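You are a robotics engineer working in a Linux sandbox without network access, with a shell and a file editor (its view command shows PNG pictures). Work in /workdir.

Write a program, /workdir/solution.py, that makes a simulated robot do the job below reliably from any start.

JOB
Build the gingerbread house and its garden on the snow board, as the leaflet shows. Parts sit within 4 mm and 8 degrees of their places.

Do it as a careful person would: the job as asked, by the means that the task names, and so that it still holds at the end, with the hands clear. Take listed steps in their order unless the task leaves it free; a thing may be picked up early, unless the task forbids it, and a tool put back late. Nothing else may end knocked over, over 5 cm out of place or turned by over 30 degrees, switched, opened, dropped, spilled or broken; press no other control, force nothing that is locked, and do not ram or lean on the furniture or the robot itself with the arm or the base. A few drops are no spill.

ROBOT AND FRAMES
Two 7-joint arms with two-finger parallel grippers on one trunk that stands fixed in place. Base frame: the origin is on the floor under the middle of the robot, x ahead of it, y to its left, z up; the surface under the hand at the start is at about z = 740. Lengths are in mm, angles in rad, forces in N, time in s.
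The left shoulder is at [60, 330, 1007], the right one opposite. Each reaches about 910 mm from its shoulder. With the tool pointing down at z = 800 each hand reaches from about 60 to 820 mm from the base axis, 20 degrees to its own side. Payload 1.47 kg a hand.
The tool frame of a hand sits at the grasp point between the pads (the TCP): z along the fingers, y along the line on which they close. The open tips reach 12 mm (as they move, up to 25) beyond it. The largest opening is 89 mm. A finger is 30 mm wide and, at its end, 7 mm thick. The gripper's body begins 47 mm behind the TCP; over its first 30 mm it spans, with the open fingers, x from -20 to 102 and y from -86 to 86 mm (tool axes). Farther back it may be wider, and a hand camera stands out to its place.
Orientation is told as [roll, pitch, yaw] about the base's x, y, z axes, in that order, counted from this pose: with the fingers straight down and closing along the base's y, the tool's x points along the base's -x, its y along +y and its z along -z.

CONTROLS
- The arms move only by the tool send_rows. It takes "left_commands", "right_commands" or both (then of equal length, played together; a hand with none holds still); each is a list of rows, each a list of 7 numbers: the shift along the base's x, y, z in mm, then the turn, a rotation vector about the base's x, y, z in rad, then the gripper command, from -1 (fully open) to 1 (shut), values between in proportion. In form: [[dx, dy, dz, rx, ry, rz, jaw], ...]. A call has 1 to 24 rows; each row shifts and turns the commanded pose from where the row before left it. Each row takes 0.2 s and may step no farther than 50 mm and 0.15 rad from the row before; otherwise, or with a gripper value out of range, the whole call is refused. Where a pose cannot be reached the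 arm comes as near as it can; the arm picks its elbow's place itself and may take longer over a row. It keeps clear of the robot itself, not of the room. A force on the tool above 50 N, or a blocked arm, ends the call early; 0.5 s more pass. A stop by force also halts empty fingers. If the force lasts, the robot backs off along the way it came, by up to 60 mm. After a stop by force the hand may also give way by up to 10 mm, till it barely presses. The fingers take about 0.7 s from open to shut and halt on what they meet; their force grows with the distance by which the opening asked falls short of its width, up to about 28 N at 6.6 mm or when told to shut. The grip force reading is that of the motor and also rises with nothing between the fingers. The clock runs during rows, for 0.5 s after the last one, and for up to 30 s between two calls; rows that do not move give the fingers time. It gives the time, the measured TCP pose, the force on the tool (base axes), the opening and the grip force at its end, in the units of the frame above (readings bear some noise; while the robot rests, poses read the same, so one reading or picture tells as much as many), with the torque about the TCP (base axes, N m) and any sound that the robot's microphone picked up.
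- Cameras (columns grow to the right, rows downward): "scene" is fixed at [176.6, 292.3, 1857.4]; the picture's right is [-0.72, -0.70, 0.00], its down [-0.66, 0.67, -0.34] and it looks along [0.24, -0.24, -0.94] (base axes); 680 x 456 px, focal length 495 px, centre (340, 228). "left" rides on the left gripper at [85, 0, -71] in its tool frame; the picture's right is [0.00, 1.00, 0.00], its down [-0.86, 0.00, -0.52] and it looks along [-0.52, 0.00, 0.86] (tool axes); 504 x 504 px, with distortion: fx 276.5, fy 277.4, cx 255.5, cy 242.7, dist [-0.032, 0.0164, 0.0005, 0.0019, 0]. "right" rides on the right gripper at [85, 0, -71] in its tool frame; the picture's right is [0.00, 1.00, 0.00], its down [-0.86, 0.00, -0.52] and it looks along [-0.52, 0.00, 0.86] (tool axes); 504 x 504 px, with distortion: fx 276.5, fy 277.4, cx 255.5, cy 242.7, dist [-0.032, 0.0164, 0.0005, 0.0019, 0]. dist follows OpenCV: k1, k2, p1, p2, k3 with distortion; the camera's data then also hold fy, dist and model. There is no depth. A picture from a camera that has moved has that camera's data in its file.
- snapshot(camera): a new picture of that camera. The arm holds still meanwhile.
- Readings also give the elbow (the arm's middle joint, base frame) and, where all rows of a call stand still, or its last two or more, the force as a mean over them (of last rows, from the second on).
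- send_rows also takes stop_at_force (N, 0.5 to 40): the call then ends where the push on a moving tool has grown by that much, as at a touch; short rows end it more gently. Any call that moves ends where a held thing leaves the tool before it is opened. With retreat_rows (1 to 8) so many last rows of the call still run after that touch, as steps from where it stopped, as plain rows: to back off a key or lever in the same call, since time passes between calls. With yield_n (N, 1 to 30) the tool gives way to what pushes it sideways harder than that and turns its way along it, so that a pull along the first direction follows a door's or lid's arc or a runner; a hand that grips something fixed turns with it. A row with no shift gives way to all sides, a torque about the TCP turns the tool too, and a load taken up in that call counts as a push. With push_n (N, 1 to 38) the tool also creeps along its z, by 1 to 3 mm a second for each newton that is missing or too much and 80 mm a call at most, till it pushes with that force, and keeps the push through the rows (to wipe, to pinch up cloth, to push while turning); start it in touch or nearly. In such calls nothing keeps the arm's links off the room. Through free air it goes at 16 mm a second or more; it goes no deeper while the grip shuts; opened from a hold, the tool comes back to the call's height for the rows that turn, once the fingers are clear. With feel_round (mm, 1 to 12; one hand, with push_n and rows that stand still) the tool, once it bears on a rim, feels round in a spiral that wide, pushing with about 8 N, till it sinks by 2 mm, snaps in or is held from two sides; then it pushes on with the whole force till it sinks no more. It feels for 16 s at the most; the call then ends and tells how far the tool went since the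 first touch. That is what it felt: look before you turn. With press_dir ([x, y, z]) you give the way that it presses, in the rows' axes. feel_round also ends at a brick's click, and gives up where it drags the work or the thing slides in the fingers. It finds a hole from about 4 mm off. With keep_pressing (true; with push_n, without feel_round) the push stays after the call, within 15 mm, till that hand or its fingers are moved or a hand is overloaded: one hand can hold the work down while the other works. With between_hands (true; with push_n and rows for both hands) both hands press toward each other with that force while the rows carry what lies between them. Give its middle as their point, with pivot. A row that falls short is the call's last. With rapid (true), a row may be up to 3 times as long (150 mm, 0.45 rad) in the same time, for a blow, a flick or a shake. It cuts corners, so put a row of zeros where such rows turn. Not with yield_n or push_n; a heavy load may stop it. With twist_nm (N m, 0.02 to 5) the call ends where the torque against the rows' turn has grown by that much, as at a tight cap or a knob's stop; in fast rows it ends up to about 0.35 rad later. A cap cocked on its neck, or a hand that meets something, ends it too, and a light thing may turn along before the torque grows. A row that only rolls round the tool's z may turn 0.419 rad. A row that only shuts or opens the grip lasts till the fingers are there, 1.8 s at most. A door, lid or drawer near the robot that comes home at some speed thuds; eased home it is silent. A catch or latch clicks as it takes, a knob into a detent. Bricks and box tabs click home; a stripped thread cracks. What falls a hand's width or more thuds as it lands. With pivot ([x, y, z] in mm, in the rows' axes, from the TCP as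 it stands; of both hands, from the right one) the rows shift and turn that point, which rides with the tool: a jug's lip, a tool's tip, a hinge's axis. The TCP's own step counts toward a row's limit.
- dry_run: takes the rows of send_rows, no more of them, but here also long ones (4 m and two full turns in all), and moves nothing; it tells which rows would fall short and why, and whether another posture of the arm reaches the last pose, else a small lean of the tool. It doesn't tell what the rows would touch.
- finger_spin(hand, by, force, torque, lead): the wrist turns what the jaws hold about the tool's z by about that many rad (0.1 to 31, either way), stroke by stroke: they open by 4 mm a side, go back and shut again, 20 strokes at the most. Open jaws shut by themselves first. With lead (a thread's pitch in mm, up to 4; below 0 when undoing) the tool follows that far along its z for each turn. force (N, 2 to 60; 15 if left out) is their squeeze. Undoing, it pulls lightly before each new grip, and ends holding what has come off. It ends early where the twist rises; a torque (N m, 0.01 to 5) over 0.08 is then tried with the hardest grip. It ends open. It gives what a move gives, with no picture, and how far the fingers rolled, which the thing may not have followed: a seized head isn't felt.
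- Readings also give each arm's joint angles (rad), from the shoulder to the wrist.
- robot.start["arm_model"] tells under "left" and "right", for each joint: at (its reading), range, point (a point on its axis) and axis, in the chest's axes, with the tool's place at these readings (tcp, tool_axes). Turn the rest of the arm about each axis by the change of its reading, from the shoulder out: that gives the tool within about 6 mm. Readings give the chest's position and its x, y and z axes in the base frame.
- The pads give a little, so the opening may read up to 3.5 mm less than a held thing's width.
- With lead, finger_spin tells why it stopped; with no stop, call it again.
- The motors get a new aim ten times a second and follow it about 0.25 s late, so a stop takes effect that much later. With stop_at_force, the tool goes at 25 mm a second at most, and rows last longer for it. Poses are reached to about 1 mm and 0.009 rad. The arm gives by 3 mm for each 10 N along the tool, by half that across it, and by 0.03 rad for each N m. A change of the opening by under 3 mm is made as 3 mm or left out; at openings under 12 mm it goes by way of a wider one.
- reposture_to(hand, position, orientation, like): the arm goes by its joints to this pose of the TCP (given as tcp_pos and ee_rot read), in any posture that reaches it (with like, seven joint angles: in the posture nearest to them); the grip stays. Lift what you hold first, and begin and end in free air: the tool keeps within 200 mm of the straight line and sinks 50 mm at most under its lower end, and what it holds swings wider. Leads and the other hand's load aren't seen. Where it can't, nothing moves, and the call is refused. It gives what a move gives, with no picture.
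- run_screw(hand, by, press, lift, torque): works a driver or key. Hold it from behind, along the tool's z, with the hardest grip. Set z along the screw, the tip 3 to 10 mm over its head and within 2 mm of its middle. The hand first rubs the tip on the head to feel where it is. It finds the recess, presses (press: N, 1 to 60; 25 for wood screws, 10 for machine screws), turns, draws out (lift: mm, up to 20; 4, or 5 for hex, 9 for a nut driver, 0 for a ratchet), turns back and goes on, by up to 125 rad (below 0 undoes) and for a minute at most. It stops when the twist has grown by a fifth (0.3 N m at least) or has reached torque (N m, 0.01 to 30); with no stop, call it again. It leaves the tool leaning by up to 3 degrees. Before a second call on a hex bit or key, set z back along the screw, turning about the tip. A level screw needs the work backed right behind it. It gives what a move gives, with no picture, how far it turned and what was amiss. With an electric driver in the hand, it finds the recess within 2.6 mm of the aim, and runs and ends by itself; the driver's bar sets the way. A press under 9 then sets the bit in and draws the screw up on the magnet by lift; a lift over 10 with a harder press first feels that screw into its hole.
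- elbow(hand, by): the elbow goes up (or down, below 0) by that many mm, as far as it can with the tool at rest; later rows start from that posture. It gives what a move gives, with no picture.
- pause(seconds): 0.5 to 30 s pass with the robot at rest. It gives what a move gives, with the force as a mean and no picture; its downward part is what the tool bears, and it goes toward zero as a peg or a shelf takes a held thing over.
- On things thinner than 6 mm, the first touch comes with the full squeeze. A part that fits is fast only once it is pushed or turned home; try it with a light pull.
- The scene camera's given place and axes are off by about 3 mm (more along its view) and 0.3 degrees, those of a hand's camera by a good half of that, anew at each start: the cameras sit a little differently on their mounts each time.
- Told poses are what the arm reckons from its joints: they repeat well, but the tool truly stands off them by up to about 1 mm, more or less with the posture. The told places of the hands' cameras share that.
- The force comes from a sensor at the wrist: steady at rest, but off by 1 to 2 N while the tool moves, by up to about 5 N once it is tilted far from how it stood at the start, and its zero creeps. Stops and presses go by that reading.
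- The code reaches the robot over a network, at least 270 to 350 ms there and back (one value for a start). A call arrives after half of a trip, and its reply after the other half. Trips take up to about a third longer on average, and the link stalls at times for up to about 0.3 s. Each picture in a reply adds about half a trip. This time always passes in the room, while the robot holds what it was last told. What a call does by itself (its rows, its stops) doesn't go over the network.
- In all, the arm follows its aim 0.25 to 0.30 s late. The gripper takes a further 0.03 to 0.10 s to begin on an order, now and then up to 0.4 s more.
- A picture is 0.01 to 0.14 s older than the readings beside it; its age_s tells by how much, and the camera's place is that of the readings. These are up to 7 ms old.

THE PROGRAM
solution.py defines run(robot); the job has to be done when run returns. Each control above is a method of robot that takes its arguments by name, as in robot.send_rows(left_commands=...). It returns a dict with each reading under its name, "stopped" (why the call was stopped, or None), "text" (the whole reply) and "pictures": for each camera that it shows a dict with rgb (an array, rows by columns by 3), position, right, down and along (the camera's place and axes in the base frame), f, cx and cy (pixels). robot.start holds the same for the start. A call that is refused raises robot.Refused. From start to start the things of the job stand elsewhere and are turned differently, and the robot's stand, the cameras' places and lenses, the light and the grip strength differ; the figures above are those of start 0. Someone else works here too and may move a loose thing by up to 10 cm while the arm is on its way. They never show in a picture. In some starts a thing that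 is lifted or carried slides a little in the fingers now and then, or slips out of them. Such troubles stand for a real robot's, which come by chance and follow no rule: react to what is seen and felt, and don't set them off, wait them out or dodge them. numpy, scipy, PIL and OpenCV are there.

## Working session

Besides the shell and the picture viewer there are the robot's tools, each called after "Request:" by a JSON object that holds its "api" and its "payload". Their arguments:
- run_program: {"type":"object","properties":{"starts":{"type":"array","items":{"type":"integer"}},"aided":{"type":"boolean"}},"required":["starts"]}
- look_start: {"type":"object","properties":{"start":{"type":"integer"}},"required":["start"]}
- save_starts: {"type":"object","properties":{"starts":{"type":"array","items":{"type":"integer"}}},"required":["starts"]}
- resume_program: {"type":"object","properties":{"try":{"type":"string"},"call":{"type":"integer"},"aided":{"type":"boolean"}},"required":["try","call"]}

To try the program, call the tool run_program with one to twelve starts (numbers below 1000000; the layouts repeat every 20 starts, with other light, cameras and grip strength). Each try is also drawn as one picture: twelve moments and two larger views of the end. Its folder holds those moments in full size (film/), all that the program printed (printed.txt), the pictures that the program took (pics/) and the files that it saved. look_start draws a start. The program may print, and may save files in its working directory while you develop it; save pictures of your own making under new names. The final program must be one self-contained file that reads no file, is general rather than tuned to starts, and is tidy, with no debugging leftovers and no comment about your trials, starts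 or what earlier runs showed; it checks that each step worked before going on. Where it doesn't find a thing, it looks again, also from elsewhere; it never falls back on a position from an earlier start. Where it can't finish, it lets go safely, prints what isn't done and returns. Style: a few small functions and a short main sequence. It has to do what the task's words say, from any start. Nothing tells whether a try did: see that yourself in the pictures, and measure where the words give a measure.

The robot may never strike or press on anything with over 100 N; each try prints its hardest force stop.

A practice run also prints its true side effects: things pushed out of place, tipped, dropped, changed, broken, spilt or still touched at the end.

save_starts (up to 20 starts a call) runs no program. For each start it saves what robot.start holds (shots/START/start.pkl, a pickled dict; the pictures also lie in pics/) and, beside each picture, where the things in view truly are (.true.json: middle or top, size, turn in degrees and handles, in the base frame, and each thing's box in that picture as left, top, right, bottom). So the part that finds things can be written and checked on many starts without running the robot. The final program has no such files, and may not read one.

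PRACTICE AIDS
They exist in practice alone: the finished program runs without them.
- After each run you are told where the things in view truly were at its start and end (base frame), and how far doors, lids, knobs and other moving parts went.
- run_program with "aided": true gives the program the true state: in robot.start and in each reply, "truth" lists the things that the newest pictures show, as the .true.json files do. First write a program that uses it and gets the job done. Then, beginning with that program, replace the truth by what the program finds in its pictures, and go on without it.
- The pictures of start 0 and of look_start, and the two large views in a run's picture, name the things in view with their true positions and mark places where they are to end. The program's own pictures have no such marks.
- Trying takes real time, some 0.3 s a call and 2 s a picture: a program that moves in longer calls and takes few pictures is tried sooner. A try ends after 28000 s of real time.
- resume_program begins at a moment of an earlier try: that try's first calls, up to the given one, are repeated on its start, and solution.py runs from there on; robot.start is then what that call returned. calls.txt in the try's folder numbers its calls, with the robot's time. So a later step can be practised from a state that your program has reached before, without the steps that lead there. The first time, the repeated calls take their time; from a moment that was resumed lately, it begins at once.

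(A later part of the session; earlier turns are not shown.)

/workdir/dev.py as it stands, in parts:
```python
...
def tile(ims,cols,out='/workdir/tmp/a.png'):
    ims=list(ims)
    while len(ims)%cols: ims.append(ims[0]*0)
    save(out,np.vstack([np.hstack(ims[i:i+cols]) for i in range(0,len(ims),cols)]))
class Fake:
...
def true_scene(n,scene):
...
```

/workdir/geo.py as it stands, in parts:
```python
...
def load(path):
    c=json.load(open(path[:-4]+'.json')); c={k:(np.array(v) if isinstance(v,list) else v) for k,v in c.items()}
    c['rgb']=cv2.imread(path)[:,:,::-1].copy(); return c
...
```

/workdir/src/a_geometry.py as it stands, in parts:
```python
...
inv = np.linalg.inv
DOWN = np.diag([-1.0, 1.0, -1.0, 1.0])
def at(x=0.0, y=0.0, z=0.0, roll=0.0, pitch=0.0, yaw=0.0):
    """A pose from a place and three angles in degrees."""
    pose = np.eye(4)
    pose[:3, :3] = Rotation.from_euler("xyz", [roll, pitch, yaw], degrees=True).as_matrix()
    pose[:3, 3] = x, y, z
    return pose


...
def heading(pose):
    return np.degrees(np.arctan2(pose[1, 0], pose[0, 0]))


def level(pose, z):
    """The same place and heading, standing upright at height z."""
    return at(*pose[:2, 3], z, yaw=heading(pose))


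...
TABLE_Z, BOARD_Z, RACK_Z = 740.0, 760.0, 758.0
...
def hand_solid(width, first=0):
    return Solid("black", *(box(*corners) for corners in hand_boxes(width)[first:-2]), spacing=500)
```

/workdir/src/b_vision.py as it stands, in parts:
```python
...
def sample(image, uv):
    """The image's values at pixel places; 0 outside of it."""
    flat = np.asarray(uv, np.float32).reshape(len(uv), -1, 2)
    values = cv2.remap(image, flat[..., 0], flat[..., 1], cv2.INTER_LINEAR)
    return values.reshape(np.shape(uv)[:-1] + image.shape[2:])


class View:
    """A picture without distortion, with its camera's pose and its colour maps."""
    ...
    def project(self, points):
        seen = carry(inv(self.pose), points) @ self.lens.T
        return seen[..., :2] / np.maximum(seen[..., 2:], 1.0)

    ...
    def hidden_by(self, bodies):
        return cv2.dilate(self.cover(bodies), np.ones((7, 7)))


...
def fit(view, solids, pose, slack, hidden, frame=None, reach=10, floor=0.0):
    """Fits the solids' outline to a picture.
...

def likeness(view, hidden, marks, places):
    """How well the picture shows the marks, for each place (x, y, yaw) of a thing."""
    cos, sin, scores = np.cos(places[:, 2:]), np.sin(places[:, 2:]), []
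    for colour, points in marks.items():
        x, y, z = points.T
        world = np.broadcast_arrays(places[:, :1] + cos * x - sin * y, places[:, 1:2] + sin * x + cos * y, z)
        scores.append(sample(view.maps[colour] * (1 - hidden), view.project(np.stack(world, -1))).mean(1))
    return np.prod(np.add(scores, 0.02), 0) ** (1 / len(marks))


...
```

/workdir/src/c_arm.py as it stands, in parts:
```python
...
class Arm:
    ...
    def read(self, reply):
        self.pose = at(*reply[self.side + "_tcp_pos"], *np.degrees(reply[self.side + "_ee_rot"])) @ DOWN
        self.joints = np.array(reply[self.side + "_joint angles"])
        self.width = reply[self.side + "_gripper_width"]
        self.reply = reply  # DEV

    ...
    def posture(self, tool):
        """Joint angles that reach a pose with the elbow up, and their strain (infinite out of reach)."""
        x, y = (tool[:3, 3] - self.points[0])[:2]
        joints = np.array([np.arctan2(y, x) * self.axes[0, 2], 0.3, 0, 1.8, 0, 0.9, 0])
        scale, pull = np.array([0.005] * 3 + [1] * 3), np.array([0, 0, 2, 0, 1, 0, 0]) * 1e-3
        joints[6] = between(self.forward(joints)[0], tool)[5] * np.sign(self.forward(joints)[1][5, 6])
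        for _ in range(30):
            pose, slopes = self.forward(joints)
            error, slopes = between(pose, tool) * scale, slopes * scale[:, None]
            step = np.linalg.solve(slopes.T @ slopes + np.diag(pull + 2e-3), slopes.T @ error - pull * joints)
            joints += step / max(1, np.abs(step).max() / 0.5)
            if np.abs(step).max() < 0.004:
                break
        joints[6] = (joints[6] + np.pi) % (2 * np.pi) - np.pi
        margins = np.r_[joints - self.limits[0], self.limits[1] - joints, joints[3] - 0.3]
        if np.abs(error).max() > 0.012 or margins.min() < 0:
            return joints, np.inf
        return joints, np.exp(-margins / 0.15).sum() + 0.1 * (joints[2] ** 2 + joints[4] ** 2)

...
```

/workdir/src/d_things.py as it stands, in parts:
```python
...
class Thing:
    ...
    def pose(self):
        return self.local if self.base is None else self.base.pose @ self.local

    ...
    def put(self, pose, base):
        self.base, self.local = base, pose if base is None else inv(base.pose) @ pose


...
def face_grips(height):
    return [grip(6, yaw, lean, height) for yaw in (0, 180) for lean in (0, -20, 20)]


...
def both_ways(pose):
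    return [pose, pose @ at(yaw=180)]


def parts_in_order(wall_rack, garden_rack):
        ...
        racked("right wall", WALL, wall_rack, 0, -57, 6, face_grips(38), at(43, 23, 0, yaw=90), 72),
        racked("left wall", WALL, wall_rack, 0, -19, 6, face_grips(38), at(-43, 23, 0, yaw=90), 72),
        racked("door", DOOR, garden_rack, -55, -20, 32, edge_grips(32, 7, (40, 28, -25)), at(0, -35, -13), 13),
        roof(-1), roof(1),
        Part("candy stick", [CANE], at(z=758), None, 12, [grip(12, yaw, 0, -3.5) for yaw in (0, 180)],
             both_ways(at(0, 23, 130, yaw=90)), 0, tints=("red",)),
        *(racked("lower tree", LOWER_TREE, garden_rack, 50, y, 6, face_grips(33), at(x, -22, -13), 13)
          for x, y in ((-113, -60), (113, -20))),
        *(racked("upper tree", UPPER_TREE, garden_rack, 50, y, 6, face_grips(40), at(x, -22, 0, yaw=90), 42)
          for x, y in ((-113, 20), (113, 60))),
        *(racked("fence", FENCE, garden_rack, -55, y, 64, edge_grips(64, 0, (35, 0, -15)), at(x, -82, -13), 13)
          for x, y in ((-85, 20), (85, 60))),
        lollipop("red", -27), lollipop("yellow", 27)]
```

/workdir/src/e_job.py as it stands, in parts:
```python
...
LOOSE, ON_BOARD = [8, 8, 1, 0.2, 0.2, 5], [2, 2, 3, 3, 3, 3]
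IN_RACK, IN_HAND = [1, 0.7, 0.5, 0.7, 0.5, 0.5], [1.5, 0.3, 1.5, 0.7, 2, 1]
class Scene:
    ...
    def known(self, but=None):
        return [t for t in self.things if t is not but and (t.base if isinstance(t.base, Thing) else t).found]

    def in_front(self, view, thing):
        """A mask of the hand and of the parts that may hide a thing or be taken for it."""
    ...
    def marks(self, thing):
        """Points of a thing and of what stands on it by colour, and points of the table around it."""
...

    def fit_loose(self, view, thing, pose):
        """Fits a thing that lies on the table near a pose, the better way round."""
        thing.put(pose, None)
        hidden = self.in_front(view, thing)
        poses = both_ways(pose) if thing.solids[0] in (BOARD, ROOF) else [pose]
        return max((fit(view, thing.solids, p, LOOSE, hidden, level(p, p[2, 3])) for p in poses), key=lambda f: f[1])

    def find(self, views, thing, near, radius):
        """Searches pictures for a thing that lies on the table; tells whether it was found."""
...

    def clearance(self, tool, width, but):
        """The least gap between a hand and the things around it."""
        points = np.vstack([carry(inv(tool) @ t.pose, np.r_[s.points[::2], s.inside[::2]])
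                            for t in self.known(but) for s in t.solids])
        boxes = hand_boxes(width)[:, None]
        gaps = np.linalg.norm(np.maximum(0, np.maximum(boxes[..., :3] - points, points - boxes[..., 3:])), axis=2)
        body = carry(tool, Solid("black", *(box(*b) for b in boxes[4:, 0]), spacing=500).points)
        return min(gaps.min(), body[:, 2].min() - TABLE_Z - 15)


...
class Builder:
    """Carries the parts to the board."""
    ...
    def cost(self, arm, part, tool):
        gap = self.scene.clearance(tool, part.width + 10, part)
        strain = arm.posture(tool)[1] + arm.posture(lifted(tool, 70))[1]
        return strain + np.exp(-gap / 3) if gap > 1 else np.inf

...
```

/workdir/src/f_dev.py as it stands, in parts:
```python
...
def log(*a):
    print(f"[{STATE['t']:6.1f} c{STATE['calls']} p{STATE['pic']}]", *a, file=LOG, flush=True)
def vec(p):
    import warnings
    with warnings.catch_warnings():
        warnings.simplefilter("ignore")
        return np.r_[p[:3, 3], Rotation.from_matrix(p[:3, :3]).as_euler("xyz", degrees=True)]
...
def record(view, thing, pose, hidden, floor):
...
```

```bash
            t=L[p.name][0]; p.local=at(*t['centre'][:2],751,yaw=t['yaw']-90)@at(x=16,pitch=78)
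        if p.name=='candy stick': p.local=at(b['centre'][0]+175,b['centre'][1]+70,758,yaw=71+n*40)
    scene.things[-1].local=at(b['centre'][0]+290,b['centre'][1]-200,740,yaw=-90)
    for t in scene.things: t.found=True
E
python3 make.py; cat > t4.py <<'E'
from dev import *
import __main__
quiet=[]
for n in map(int,sys.argv[1:]) if len(sys.argv)>1 else range(20):
    B=Builder(Fake(n)); t=time.time()
    try: true_scene(n,B.scene)
    except Exception as e: print(n,'layout incomplete',repr(e)); continue
    roofs=[p for p in B.scene.parts if p.solids[0] is ROOF]
    if (roofs[0].middle[1] > roofs[1].middle[1]) != (B.scene.board.pose[1, 0] < 0): roofs[0].goals, roofs[1].goals = roofs[1].goals, roofs[0].goals
    out=[]
    import dev; msgs=[]; dev.log=lambda *a: msgs.append(a[0])
    for p in B.scene.parts:
        try:
            arm,hold,goal=B.plan(p); c=float(msgs[-1].split('cost ')[1].split()[0]); i=[k for k,g in enumerate(p.grips) if g is hold][0]
            out.append(f'{arm.side[0].upper()}{i}:{c:.1f}')
            if len(sys.argv)>1: print(msgs[-1],arm.posture(p.pose@hold)[0],arm.posture(B.scene.board.pose@goal@hold)[0])
        except Failure: out.append('FAIL-'+p.name); goal=p.goals[0]
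        p.base,p.local=B.scene.board,goal
    print(n,vec(B.scene.board.pose)[[0,1,5]],' '.join(out),round(time.time()-t))
E
python3 t4.py 0
```

```text
842 lines
  plan back gable: left cost 0.03 grip [  0.     0.   128.98   0.     0.     0.  ] goal [  0.  68. -13.   0.   0. 180.] [-0.15  0.24 -0.    2.01  0.    0.89  1.39] [ 0.5   0.16  0.    2.13  0.    0.86 -1.1 ]
  plan front gable: left cost 0.01 grip [  0.     0.   128.98   0.     0.     0.  ] goal [  0. -22. -13.   0.   0. 180.] [-0.13  0.36 -0.    1.85  0.    0.94  1.4 ] [ 0.6  -0.08  0.    2.42  0.    0.81 -1.  ]
  plan right wall: left cost 0.21 grip [ 0.    0.   62.98  0.    0.    0.  ] goal [ 43.  23.   0.   0.   0. -90.] [-0.18  0.16 -0.    2.36  0.    0.63  1.36] [ 0.63  0.21 -0.    2.24  0.    0.7   0.59]
  plan left wall: left cost 0.20 grip [ 0.    0.   62.98  0.    0.    0.  ] goal [-43.  23.   0.   0.   0. -90.] [-0.16  0.26 -0.    2.22  0.    0.67  1.37] [0.46 0.09 0.   2.4  0.   0.65 0.43]
  plan door: right cost 0.82 grip [ -0.   -17.5   46.65   0.   -25.    90.  ] goal [  0. -35. -13.   0.   0.   0.] [ 0.51  0.12 -0.11  2.56 -1.2   0.16 -1.57] [ 1.24  0.38 -0.2   2.17 -0.7   0.49 -1.45]
  plan roof panel: left cost 0.05 grip [ 0.   0.  33.8  0.   0.  90. ] goal [34.79 23.   86.71 45.    0.   90.  ] [ 1.08  0.51  0.    1.94 -0.    0.69 -2.  ] [ 0.97  0.59 -0.09  1.58 -0.44  1.6  -0.59]
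  plan roof panel: left cost 0.37 grip [ 0.   0.  33.8  0.   0.   0. ] goal [-34.79  23.    86.71  45.    -0.   -90.  ] [-0.44 -0.07 -0.    2.79  0.    0.41  0.7 ] [ 0.1   0.01 -0.    2.46  1.05  0.95 -0.7 ]
  plan candy stick: left cost 0.10 grip [  0.     0.    21.72   0.     0.   180.  ] goal [  0.  23. 130.   0.   0.  90.] [ 0.3   0.53 -0.    1.89  0.    0.72  1.53] [ 0.55 -0.02 -0.    2.23  0.    0.93  0.51]
  plan lower tree: right cost 0.04 grip [ 0.    0.   57.98  0.    0.    0.  ] goal [-113.  -22.  -13.    0.    0.    0.] [ 0.24 -0.    0.    2.58  0.    0.56 -1.33] [ 1.01  0.75 -0.    1.43 -0.    0.96 -0.52]
  plan lower tree: right cost 0.09 grip [ 0.    0.   57.98  0.    0.    0.  ] goal [113. -22. -13.   0.   0. 180.] [ 0.22  0.11  0.    2.44 -0.    0.59 -1.35] [ 0.77  0.22 -0.    2.29  0.    0.64  2.37]
  plan fence: right cost 0.43 grip [ -0.     5.23  41.09  -0.   -15.   -90.  ] goal [-85. -82. -13.   0.   0. 180.] [0.35 0.49 0.02 1.89 0.1  1.01 0.31] [ 1.26  0.56 -0.12  1.86 -0.3   0.65 -1.71]
  plan fence: right cost 0.47 grip [ -0.     5.23  41.09  -0.   -15.   -90.  ] goal [ 85. -82. -13.   0.   0. 180.] [0.33 0.6  0.02 1.71 0.09 1.08 0.29] [ 1.05  0.17 -0.09  2.47 -0.53  0.41 -1.67]
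  plan yellow lollipop: right cost 0.51 grip [-18.87   0.     8.21   0.   -39.     0.  ] goal [ 27. -80.  31.   0.   0.  60.] [ 1.03  0.38  0.03  2.8  -0.09 -0.72 -0.02] [ 1.41  0.46 -0.15  2.02 -0.72  0.99 -0.81]
0 [415.  99. -92.] L0:0.0 L0:0.0 L0:0.2 L0:0.2 R5:0.8 L0:0.1 L2:0.4 L1:0.1 R0:0.0 R0:0.1 FAIL-upper tree FAIL-upper tree R2:0.4 R2:0.5 FAIL-red lollipop R0:0.5 9
```

```bash
cd /workdir && python3 - <<'E'
s=open('src/d_things.py').read()
s=s.replace("face_grips(40)","face_grips(46)")
open('src/d_things.py','w').write(s)
s=open('src/c_arm.py').read()
s=s.replace("return joints, np.exp(-margins / 0.15).sum() + 0.1 * (joints[2] ** 2 + joints[4] ** 2)","""awkward = joints[2] ** 2 + joints[4] ** 2 + joints[0] ** 2 + 5 * np.exp(-abs(joints[5]) / 0.2)
        return joints, np.exp(-margins / 0.15).sum() + 0.1 * awkward""")
open('src/c_arm.py','w').write(s)
E
cat > t5.py <<'E'
from dev import *
n=int(sys.argv[1]); B=Builder(Fake(n)); true_scene(n,B.scene); S=B.scene
for p in S.parts:
    if sys.argv[2] in p.name: break
    p.base,p.local=S.board,p.goals[0]
print(vec(p.pose),vec(S.board.pose))
for h in p.grips:
    print(vec(h@DOWN),'pick gap %.1f'%S.clearance(p.pose@h,p.width+10,p),[round(a.posture(p.pose@h)[1],2) for a in B.arms])
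    print('    place',' '.join('%d:%.0f/%.1f/%.1f'%(heading(g),S.clearance(S.board.pose@g@h,p.width+10,p),*[a.posture(S.board.pose@g@h)[1] for a in B.arms]) for g in p.goals if S.clearance(S.board.pose@g@h,p.width+10,p)>0))
E
python3 t5.py 0 "red lol"; python3 t5.py 0 door; python3 t5.py 0 fence
```

```text
[567.29 -31.11 751.    -0.    78.   132.  ] [415.  99. 760.   0.   0. -92.]
[-18.87   0.     8.21   0.   -39.     0.  ] pick gap 0.0 [np.float64(0.14), np.float64(0.16)]
    place 15:2/0.5/0.2 89:2/0.6/0.3 105:3/0.4/0.4 119:5/0.3/0.5 135:9/0.2/inf
[-20.09   0.     4.46   0.   -50.     0.  ] pick gap 0.0 [np.float64(0.44), np.float64(0.11)]
    place 
[-20.58   0.     0.18   0.   -62.     0.  ] pick gap 13.3 [np.float64(0.1), np.float64(0.07)]
    place 
[-18.87   0.     8.21   0.    39.   180.  ] pick gap -4.9 [np.float64(0.77), np.float64(0.15)]
    place 15:2/0.5/0.2 89:2/0.6/0.3 105:3/0.4/0.4 119:5/0.3/0.5 135:9/0.2/0.3
[-20.09   0.     4.46   0.    50.   180.  ] pick gap 0.0 [np.float64(0.58), np.float64(0.11)]
    place 15:3/0.6/0.3 89:1/0.8/0.4 105:3/0.5/0.5 119:6/0.4/0.6 135:7/0.3/0.2 150:1/0.3/0.1
[-20.58   0.     0.18   0.    62.   180.  ] pick gap 0.0 [np.float64(0.32), np.float64(0.07)]
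    place 105:3/0.8/0.6 119:6/0.6/0.8 135:6/0.5/0.3
[ 465. -135.  747.    0.    0.  -90.] [415.  99. 760.   0.   0. -92.]
[  0.   -22.97  46.62   0.    40.   -90.  ] pick gap 9.6 [np.float64(0.34), np.float64(0.55)]
    place 0:5/0.5/0.3
[  0.   -18.66  46.8    0.    28.   -90.  ] pick gap 10.4 [np.float64(0.24), np.float64(0.45)]
    place 0:1/0.4/0.3
[ -0.    17.5   46.65  -0.   -25.   -90.  ] pick gap 3.4 [np.float64(0.08), np.float64(0.01)]
    place 180:5/0.4/0.2
[ 0.   22.97 46.62 -0.   40.   90.  ] pick gap 0.0 [inf, np.float64(0.31)]
    place 180:5/0.5/0.3
[ 0.   18.66 46.8   0.   28.   90.  ] pick gap 2.2 [np.float64(0.16), np.float64(0.3)]
    place 180:1/0.4/0.3
[ -0.   -17.5   46.65   0.   -25.    90.  ] pick gap 10.5 [np.float64(0.21), np.float64(0.41)]
    place 0:5/0.4/0.2
[ 505. -135.  747.    0.    0.  -90.] [415.  99. 760.   0.   0. -92.]
[  0.   -11.59  43.06   0.    35.   -90.  ] pick gap 8.7 [np.float64(0.29), np.float64(0.52)]
    place 0:9/inf/0.3
[  0.     0.    37.71   0.     0.   -90.  ] pick gap 9.2 [np.float64(0.07), np.float64(0.04)]
    place 
[ -0.     5.23  41.09  -0.   -15.   -90.  ] pick gap 9.4 [np.float64(0.06), np.float64(0.02)]
    place 180:8/0.6/0.2
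[ 0.   11.59 43.06  0.   35.   90.  ] pick gap 9.4 [inf, np.float64(0.31)]
    place 180:9/inf/0.3
[ 0.    0.   37.71  0.    0.   90.  ] pick gap 9.2 [np.float64(0.08), np.float64(0.16)]
    place 
[ -0.    -5.23  41.09   0.   -15.    90.  ] pick gap 9.3 [np.float64(0.12), np.float64(0.2)]
    place 0:8/0.6/0.2
```

```bash
cd /workdir && sed -i 's/gap = self.scene.clearance(tool, part.width + 10, part)/gap = self.scene.clearance(tool, part.width + 8, part)/' src/e_job.py && python3 t4.py
```

```text
0 [415.  99. -92.] L0:0.1 L0:0.1 L0:0.3 L0:0.3 R2:1.3 L0:0.5 L2:0.5 L1:0.2 R0:0.3 R0:0.3 R0:0.5 R0:0.5 R2:0.8 R2:0.8 FAIL-red lollipop R0:1.2 9
1 [426. -66. -84.] L3:0.1 L3:0.2 L3:0.4 L3:0.3 L0:1.2 R2:0.5 R0:0.4 R1:0.3 R3:0.2 R3:0.2 R3:0.5 R3:0.4 R2:0.8 R2:1.1 R0:1.5 R4:1.7 7
2 [407.  52. -92.] L0:0.1 L0:0.1 L0:0.4 L0:0.3 R2:1.3 L2:1.5 L0:0.5 L0:0.3 R0:0.3 R0:0.2 R0:0.5 R0:0.4 R2:0.8 R2:0.8 L0:1.3 R5:2.3 9
3 [506. -10. -83.] L0:0.1 L0:0.1 L0:0.3 L0:0.3 L5:1.2 L2:0.4 R0:0.3 L0:0.2 R3:0.2 R3:0.1 R3:0.5 R3:0.4 R2:0.7 R2:0.8 L0:1.1 R0:0.8 9
4 [467.  92. -84.] L0:0.1 L0:0.1 L0:0.3 L0:0.3 L5:1.2 L0:0.4 L2:0.4 L0:0.2 R0:0.2 R0:0.2 R0:0.5 R0:0.4 R2:0.8 R2:0.8 L4:0.9 L4:1.1 12
5 [483.  38. -90.] L3:0.1 L3:0.1 L3:0.3 L3:0.3 R2:1.3 L2:0.6 R0:0.6 L1:0.2 R3:0.2 R3:0.2 R3:0.5 R3:0.4 R2:0.8 R2:0.8 L0:0.9 L4:1.3 12
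6 [510. -63.  82.] L3:0.2 L3:0.1 L3:0.3 L3:0.3 R2:0.8 R3:0.6 L2:0.4 L1:0.3 R3:0.1 R3:0.2 R3:0.3 R3:0.4 R2:0.5 R2:0.5 R4:0.7 R0:0.4 10
7 [431.   6. -89.] L3:0.1 L3:0.1 L3:0.4 L3:0.3 R2:1.3 L0:0.6 L2:0.7 L1:0.3 R0:0.3 R0:0.2 R0:0.5 R0:0.4 R2:0.8 R2:0.8 R4:1.2 R0:0.9 10
8 [449. 100.  98.] L0:0.1 L0:0.1 L0:0.3 L0:0.3 L5:0.8 L2:0.6 L0:0.4 L1:0.2 R3:0.1 R3:0.2 R3:0.4 R3:0.5 R2:0.5 L5:0.7 R4:0.8 L4:0.9 11
9 [525.  -2. -73.] L3:0.1 L3:0.1 L3:0.3 L3:0.3 L0:1.1 R0:0.2 L2:0.5 L1:0.2 R3:0.2 R3:0.1 R3:0.4 R3:0.3 R2:0.8 R0:1.7 R5:0.8 FAIL-yellow lollipop 6
10 [453.   2. -84.] L3:0.1 L3:0.1 L3:0.3 L3:0.3 L5:1.2 R2:0.7 L0:0.5 L0:0.3 R0:0.2 R0:0.2 R0:0.5 R0:0.4 R2:0.8 R2:0.8 L0:1.0 R4:1.3 8
11 [377.  68. 179.] L0:0.2 L0:0.1 L0:0.4 L0:0.3 R2:1.1 L0:0.3 L0:0.8 L0:0.5 R0:0.2 R0:0.4 R0:0.5 R0:0.6 R2:0.6 R2:0.7 L0:0.7 R4:1.3 11
12 [424.  61. -93.] L0:0.1 L0:0.1 L0:0.4 L0:0.3 R2:1.3 L0:0.5 L2:0.7 L0:0.2 R0:0.3 R0:0.2 R0:0.5 R0:0.4 R2:0.8 R2:0.8 R5:1.5 L0:1.4 10
13 [471.   8. -88.] L3:0.1 L3:0.1 L3:0.3 L3:0.3 L5:1.3 R3:0.8 L2:0.6 L0:0.2 R3:0.2 R3:0.2 R3:0.5 R3:0.4 R2:0.8 R2:0.8 R4:0.8 L4:1.1 12
14 [516.  88. -87.] L0:0.1 L0:0.1 L0:0.3 L0:0.2 R2:1.2 L0:0.5 L2:0.3 L1:0.2 R0:0.2 R0:0.2 R0:0.5 R0:0.4 R2:0.7 R2:0.7 FAIL-red lollipop L5:1.6 7
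15 [479.  57. -93.] L3:0.1 L3:0.1 L3:0.3 L3:0.3 R2:1.3 L0:0.5 L0:0.5 L1:0.2 R0:0.2 R0:0.2 R0:0.5 R0:0.4 R2:0.7 R2:0.8 FAIL-red lollipop R0:1.2 9
16 [385.  15. -94.] L3:0.1 L3:0.1 L3:0.4 L3:0.3 R2:1.3 L2:0.7 L0:0.5 L1:0.3 R3:0.3 R3:0.2 R3:0.5 R3:0.5 R2:0.8 R2:0.9 R4:1.0 L4:1.6 9
17 [464.  63.  95.] L0:0.1 L3:0.1 L0:0.3 L0:0.3 L5:0.8 R0:0.5 L0:0.4 L1:0.2 R3:0.1 R3:0.2 R3:0.4 R3:0.5 R2:0.5 L0:0.9 FAIL-red lollipop L0:0.8 9
18 [555.  96. -99.] L0:0.1 L0:0.1 L0:0.3 L0:0.2 R5:1.3 R0:0.4 L2:0.2 L1:0.2 L1:0.5 R0:0.2 R4:0.9 R0:0.4 R2:0.7 R5:1.0 FAIL-red lollipop FAIL-yellow lollipop 6
19 [396.  40. -80.] L0:0.1 L0:0.1 L0:0.4 L0:0.3 L5:1.3 R2:0.7 L0:0.5 L0:0.3 R0:0.3 R0:0.2 R0:0.5 R0:0.4 R2:0.8 R2:0.9 R5:1.6 R0:1.1 10
```

```bash
cd /workdir && cat > t6.py <<'E'
from dev import *
B=Builder(Fake(0)); views=[]
for a,f in zip(B.arms,('014_left','021_right')):
    v=View(load(f'runs/011_start0/pics/{f}.png'),a.mount); v.hand=hand_solid(89),at(375,170*a.sign,1180)@DOWN; views.append(v)
t=time.time()
for th in B.scene.things:
    if th.base is None: B.scene.find(views,th,(520,0),650)
print(time.time()-t)
E
python3 t6.py
```

```text
[   0.0 c0 p0]    find snow board [415.65  99.85 758.83  -0.04  -0.01 -91.8 ] score 0.92 share 1.00 n 1042
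[   0.0 c0 p0]    find snow board [404.94  47.63 760.11  -0.01   0.01 178.28] score 0.88 share 0.13 n 1040
[   0.0 c0 p0]    find wall rack [550.13 408.24 758.09  -0.    -0.    90.91] score 0.78 share 0.41 n 159
[   0.0 c0 p0]    find wall rack [ 289.23 -159.18  757.97   -0.     -0.      4.09] score 0.64 share 0.35 n 129
[   0.0 c0 p0]    find garden rack [ 483.3  -189.66  757.74   -0.03    0.02  -90.89] score 0.84 share 0.73 n 164
[   0.0 c0 p0]    find garden rack [ 485.72 -191.98  757.99   -0.01   -0.01  -90.49] score 0.87 share 0.70 n 190
[   0.0 c0 p0]    find roof panel [ 346.63  466.63  739.92   -0.03   -0.07 -114.54] score 0.89 share 0.72 n 437
[   0.0 c0 p0]    find roof panel [ 315.54 -148.57  740.18    0.     -0.01  -85.57] score 0.87 share 0.65 n 562
[   0.0 c0 p0]    find roof panel [ 316.05 -146.36  739.91   -0.01    0.08  -85.83] score 0.88 share 0.74 n 487
[   0.0 c0 p0]    find roof panel [ 315.54 -148.57  740.18    0.     -0.01  -85.57] score 0.87 share 0.65 n 562
[   0.0 c0 p0]    find candy stick [566.07 -30.43 757.99  -0.     0.   -50.19] score 0.64 share 0.21 n 532
[   0.0 c0 p0]    find candy stick [565.13 -28.88 758.    -0.    -0.    39.45] score 0.58 share 0.08 n 533
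[   0.0 c0 p0]    find red lollipop [564.9  -31.38 750.98  -0.    78.   131.81] score 0.95 share 0.68 n 202
[   0.0 c0 p0]    find red lollipop [564.12 -33.81 750.98   0.    78.   132.87] score 0.81 share 0.69 n 222
[   0.0 c0 p0]    find yellow lollipop [ 253.47   64.2   750.93   -0.     78.   -109.93] score 0.99 share 0.94 n 224
[   0.0 c0 p0]    find yellow lollipop [ 252.8    62.82  750.99    0.     78.   -110.78] score 0.96 share 0.88 n 143
[   0.0 c0 p0]    find leaflet [520.72  45.17 740.01   0.01  -0.    88.16] score 0.47 share 0.28 n 291
[   0.0 c0 p0]    find leaflet [ 515.32 -124.44  739.95   -0.01   -0.01   88.58] score 0.49 share 0.12 n 337
2.583728551864624
```

```bash
cd /workdir && python3 - <<'E'
s=open('src/b_vision.py').read()
i=s.index('def likeness')
s=s[:i]+'''def turned(points, yaw):
    cos, sin = np.cos(yaw), np.sin(yaw)
    return cos * points[..., 0] - sin * points[..., 1], sin * points[..., 0] + cos * points[..., 1]


def likeness(view, maps, marks, places):
    """How well the picture shows the marks, for each place (x, y, yaw) of a thing."""
    scores = []
    for colour, points in marks.items():
        x, y = turned(points, places[:, 2:])
        world = np.stack(np.broadcast_arrays(places[:, :1] + x, places[:, 1:2] + y, points[:, 2]), -1)
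        scores.append(sample(maps[colour], view.project(world)).mean(1))
    return np.prod(np.add(scores, 0.02), 0) ** (1 / len(marks))


def guesses(view, chance, points, random, count=6000):
    """Places (x, y, yaw) that put one of the points on a pixel of its colour."""
    rows, columns = np.nonzero(chance >= min(0.5, chance.max()))
    pixels, points = random.choice(np.c_[columns, rows, np.ones(len(rows))], count), random.choice(points, count)
    rays, yaw = pixels @ inv(view.lens).T @ view.pose[:3, :3].T, random.uniform(-np.pi, np.pi, count)
    spots = view.pose[:3, 3] + rays * ((points[:, 2] - view.pose[2, 3]) / np.minimum(rays[:, 2], -0.01))[:, None]
    return np.c_[spots[:, :2] - np.transpose(turned(points, yaw)), yaw]


def search(view, hidden, marks, near, radius):
    """The likeliest place of a thing on the floor plan, within a radius, and its score.

    marks holds, by colour, points in the thing's own plan with their heights over the floor.
    """
    random = np.random.default_rng(0)
    maps = {colour: np.where(hidden > 0, np.float32(0.1), view.maps[colour]) for colour in marks}
    size = np.ptp(marks["blue"][:, :2], axis=0).max() / 2
    places = [guesses(view, maps[colour], marks[colour], random) for colour in marks if colour != "blue"]
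    places = np.vstack([[[*near, 0]], *(p[np.hypot(*(p[:, :2] - near).T) < radius][:1500] for p in places)])
    for spread in (0.25, 0.15, 0.1, 0.06, 0.03, 0.02, 0.01):
        best = places[np.argsort(-likeness(view, maps, marks, places))[:50]]
        places = np.repeat(best, 12, 0)
        places = np.r_[best, places + random.normal(0, spread, places.shape) * [size, size, 1]]
    return at(*best[0, :2], yaw=np.degrees(best[0, 2])), likeness(view, maps, marks, best[:1])[0]
'''
open('src/b_vision.py','w').write(s)
s=open('src/e_job.py').read()
a=s.index('    def fit_loose'); b=s.index('    def clearance')
s=s[:a]+'''    def measure(self, view, thing, slack, frame=None):
        """The pose near the known one that fits a picture, and the share of its outline that shows."""
        floor = BOARD_Z + 1 if isinstance(thing.base, Thing) else 0.0
        return fit(view, thing.solids, thing.pose, slack, self.in_front(view, thing), frame, floor=floor)

    def trial(self, view, thing, pose):
        """Fits a loose thing near a pose; gives how well it and what it holds show there, and the pose."""
        thing.local = pose
        thing.local, share = self.measure(view, thing, LOOSE, level(pose, pose[2, 3]))
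        return np.mean([share, *(self.measure(view, p, IN_RACK)[1] for p in self.parts if p.base is thing)]), thing.local

    def find(self, views, thing, near, radius):
        """Searches pictures for a thing that lies on the table; tells whether it was found."""
        thing.found, before, results = False, thing.pose, []
        others = [(s, t.pose) for t in self.known() if t is not self.board or not isinstance(thing, Part)
                  for s in t.solids]
        marks, thing.found = self.marks(thing), True
        for view in views:
            place, score = search(view, view.hidden_by([view.hand, *others]), marks, near, radius)
            share, pose = max((self.trial(view, thing, p @ inv(level(before, 0)) @ before) for p in both_ways(place)),
                              key=lambda trial: trial[0])
            log(f"   find {thing.name} {vec(pose)} score {score:.2f} share {share:.2f}")  # DEV
            results.append((score * share, pose))
        score, pose = max(results, key=lambda result: result[0])
        thing.found = score > 0.15
        thing.local = pose if thing.found else before
        return thing.found

    def confirm(self, view, thing, slack, frame=None):
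        """Measures a thing near where it should be; tells whether the picture shows it there."""
        pose, share = self.measure(view, thing, slack, frame)
        log(f"   fit {thing.name} d {vec(inv(thing.pose) @ pose)} share {share:.2f} n {fit.total}")  # DEV
        record(view, thing, pose, self.in_front(view, thing), BOARD_Z + 1 if isinstance(thing.base, Thing) else 0.0)  # DEV
        if share > 0.4:
            thing.put(pose, thing.base)
        return share > 0.4

'''+s[b:]
open('src/e_job.py','w').write(s)
E
python3 t6.py
```

```text
[   0.0 c0 p0]    find snow board [371.52 101.23 759.07  -0.01  -0.03  88.25] score 0.85 share 0.37
[   0.0 c0 p0]    find snow board [363.23  48.82 759.91  -0.02  -0.02 178.24] score 0.86 share 0.23
[   0.0 c0 p0]    find wall rack [550.95 392.64 758.03   0.    -0.    90.03] score 0.78 share 0.14
[   0.0 c0 p0]    find wall rack [ 289.01 -152.7   757.99   -0.      0.      3.55] score 0.64 share 0.10
[   0.0 c0 p0]    find garden rack [ 485.59 -189.74  757.85   -0.      0.02  -90.7 ] score 0.84 share 0.49
[   0.0 c0 p0]    find garden rack [ 485.78 -191.94  758.     -0.01   -0.01  -90.45] score 0.87 share 0.44
[   0.0 c0 p0]    find roof panel [ 346.63  466.63  739.92   -0.03   -0.07 -114.54] score 0.89 share 0.72
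[   0.0 c0 p0]    find roof panel [ 315.54 -148.57  740.18    0.     -0.01  -85.57] score 0.87 share 0.65
[   0.0 c0 p0]    find roof panel [ 316.05 -146.35  739.92   -0.01    0.08  -85.83] score 0.88 share 0.74
[   0.0 c0 p0]    find roof panel [ 315.54 -148.57  740.18    0.     -0.01  -85.57] score 0.87 share 0.65
[   0.0 c0 p0]    find candy stick [566.06 -29.89 757.99   0.     0.   -51.38] score 0.64 share 0.23
[   0.0 c0 p0]    find candy stick [566.66 -37.76 758.    -0.     0.   -60.08] score 0.57 share 0.19
[   0.0 c0 p0]    find red lollipop [564.89 -31.37 750.98  -0.    78.   131.81] score 0.95 share 0.69
[   0.0 c0 p0]    find red lollipop [564.11 -33.8  750.98   0.    78.   132.79] score 0.81 share 0.68
[   0.0 c0 p0]    find yellow lollipop [ 253.59   64.11  750.93   -0.     78.   -109.78] score 0.99 share 0.95
[   0.0 c0 p0]    find yellow lollipop [ 252.82   62.82  750.99    0.     78.   -110.75] score 0.96 share 0.88
[   0.0 c0 p0]    find leaflet [524.85 173.64 740.02   0.01   0.    88.17] score 0.42 share 0.24
[   0.0 c0 p0]    find leaflet [ 754.92 -138.31  740.01    0.     -0.    -82.76] score 0.40 share 0.09
2.8833258152008057
```

```bash
cd /workdir && cat >> dev.py <<'E'
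PAL=dict(blue=(60,110,220),white=(255,255,255),ginger=(150,70,10),wood=(230,180,100),green=(0,190,0),red=(255,0,0),yellow=(255,255,0),pink=(255,120,220))
def classes(v):
    im=sum(v.maps[k][...,None]*np.array(c) for k,c in PAL.items())+(v.maps['neutral']-v.maps['white'])[...,None]*90
    return im.clip(0,255).astype(np.uint8)[::-1,::-1]
E
cat > t7.py <<'E'
from dev import *
ims=[]
for f in ('runs/011_start0/pics/014_left','runs/011_start0/pics/021_right'):
    v=View(load(f+'.png')); ims+=[v.rgb.astype(np.uint8)[::-1,::-1],classes(v)]
for n,s in ((3,'left'),(7,'right'),(9,'left'),(12,'right')):
    v=View(load(f'shots/{n}/pics/000_{s}.png')); ims+=[v.rgb.astype(np.uint8)[::-1,::-1],classes(v)]
tile(ims,4)
E
python3 t7.py
```

```text
(no output)
```

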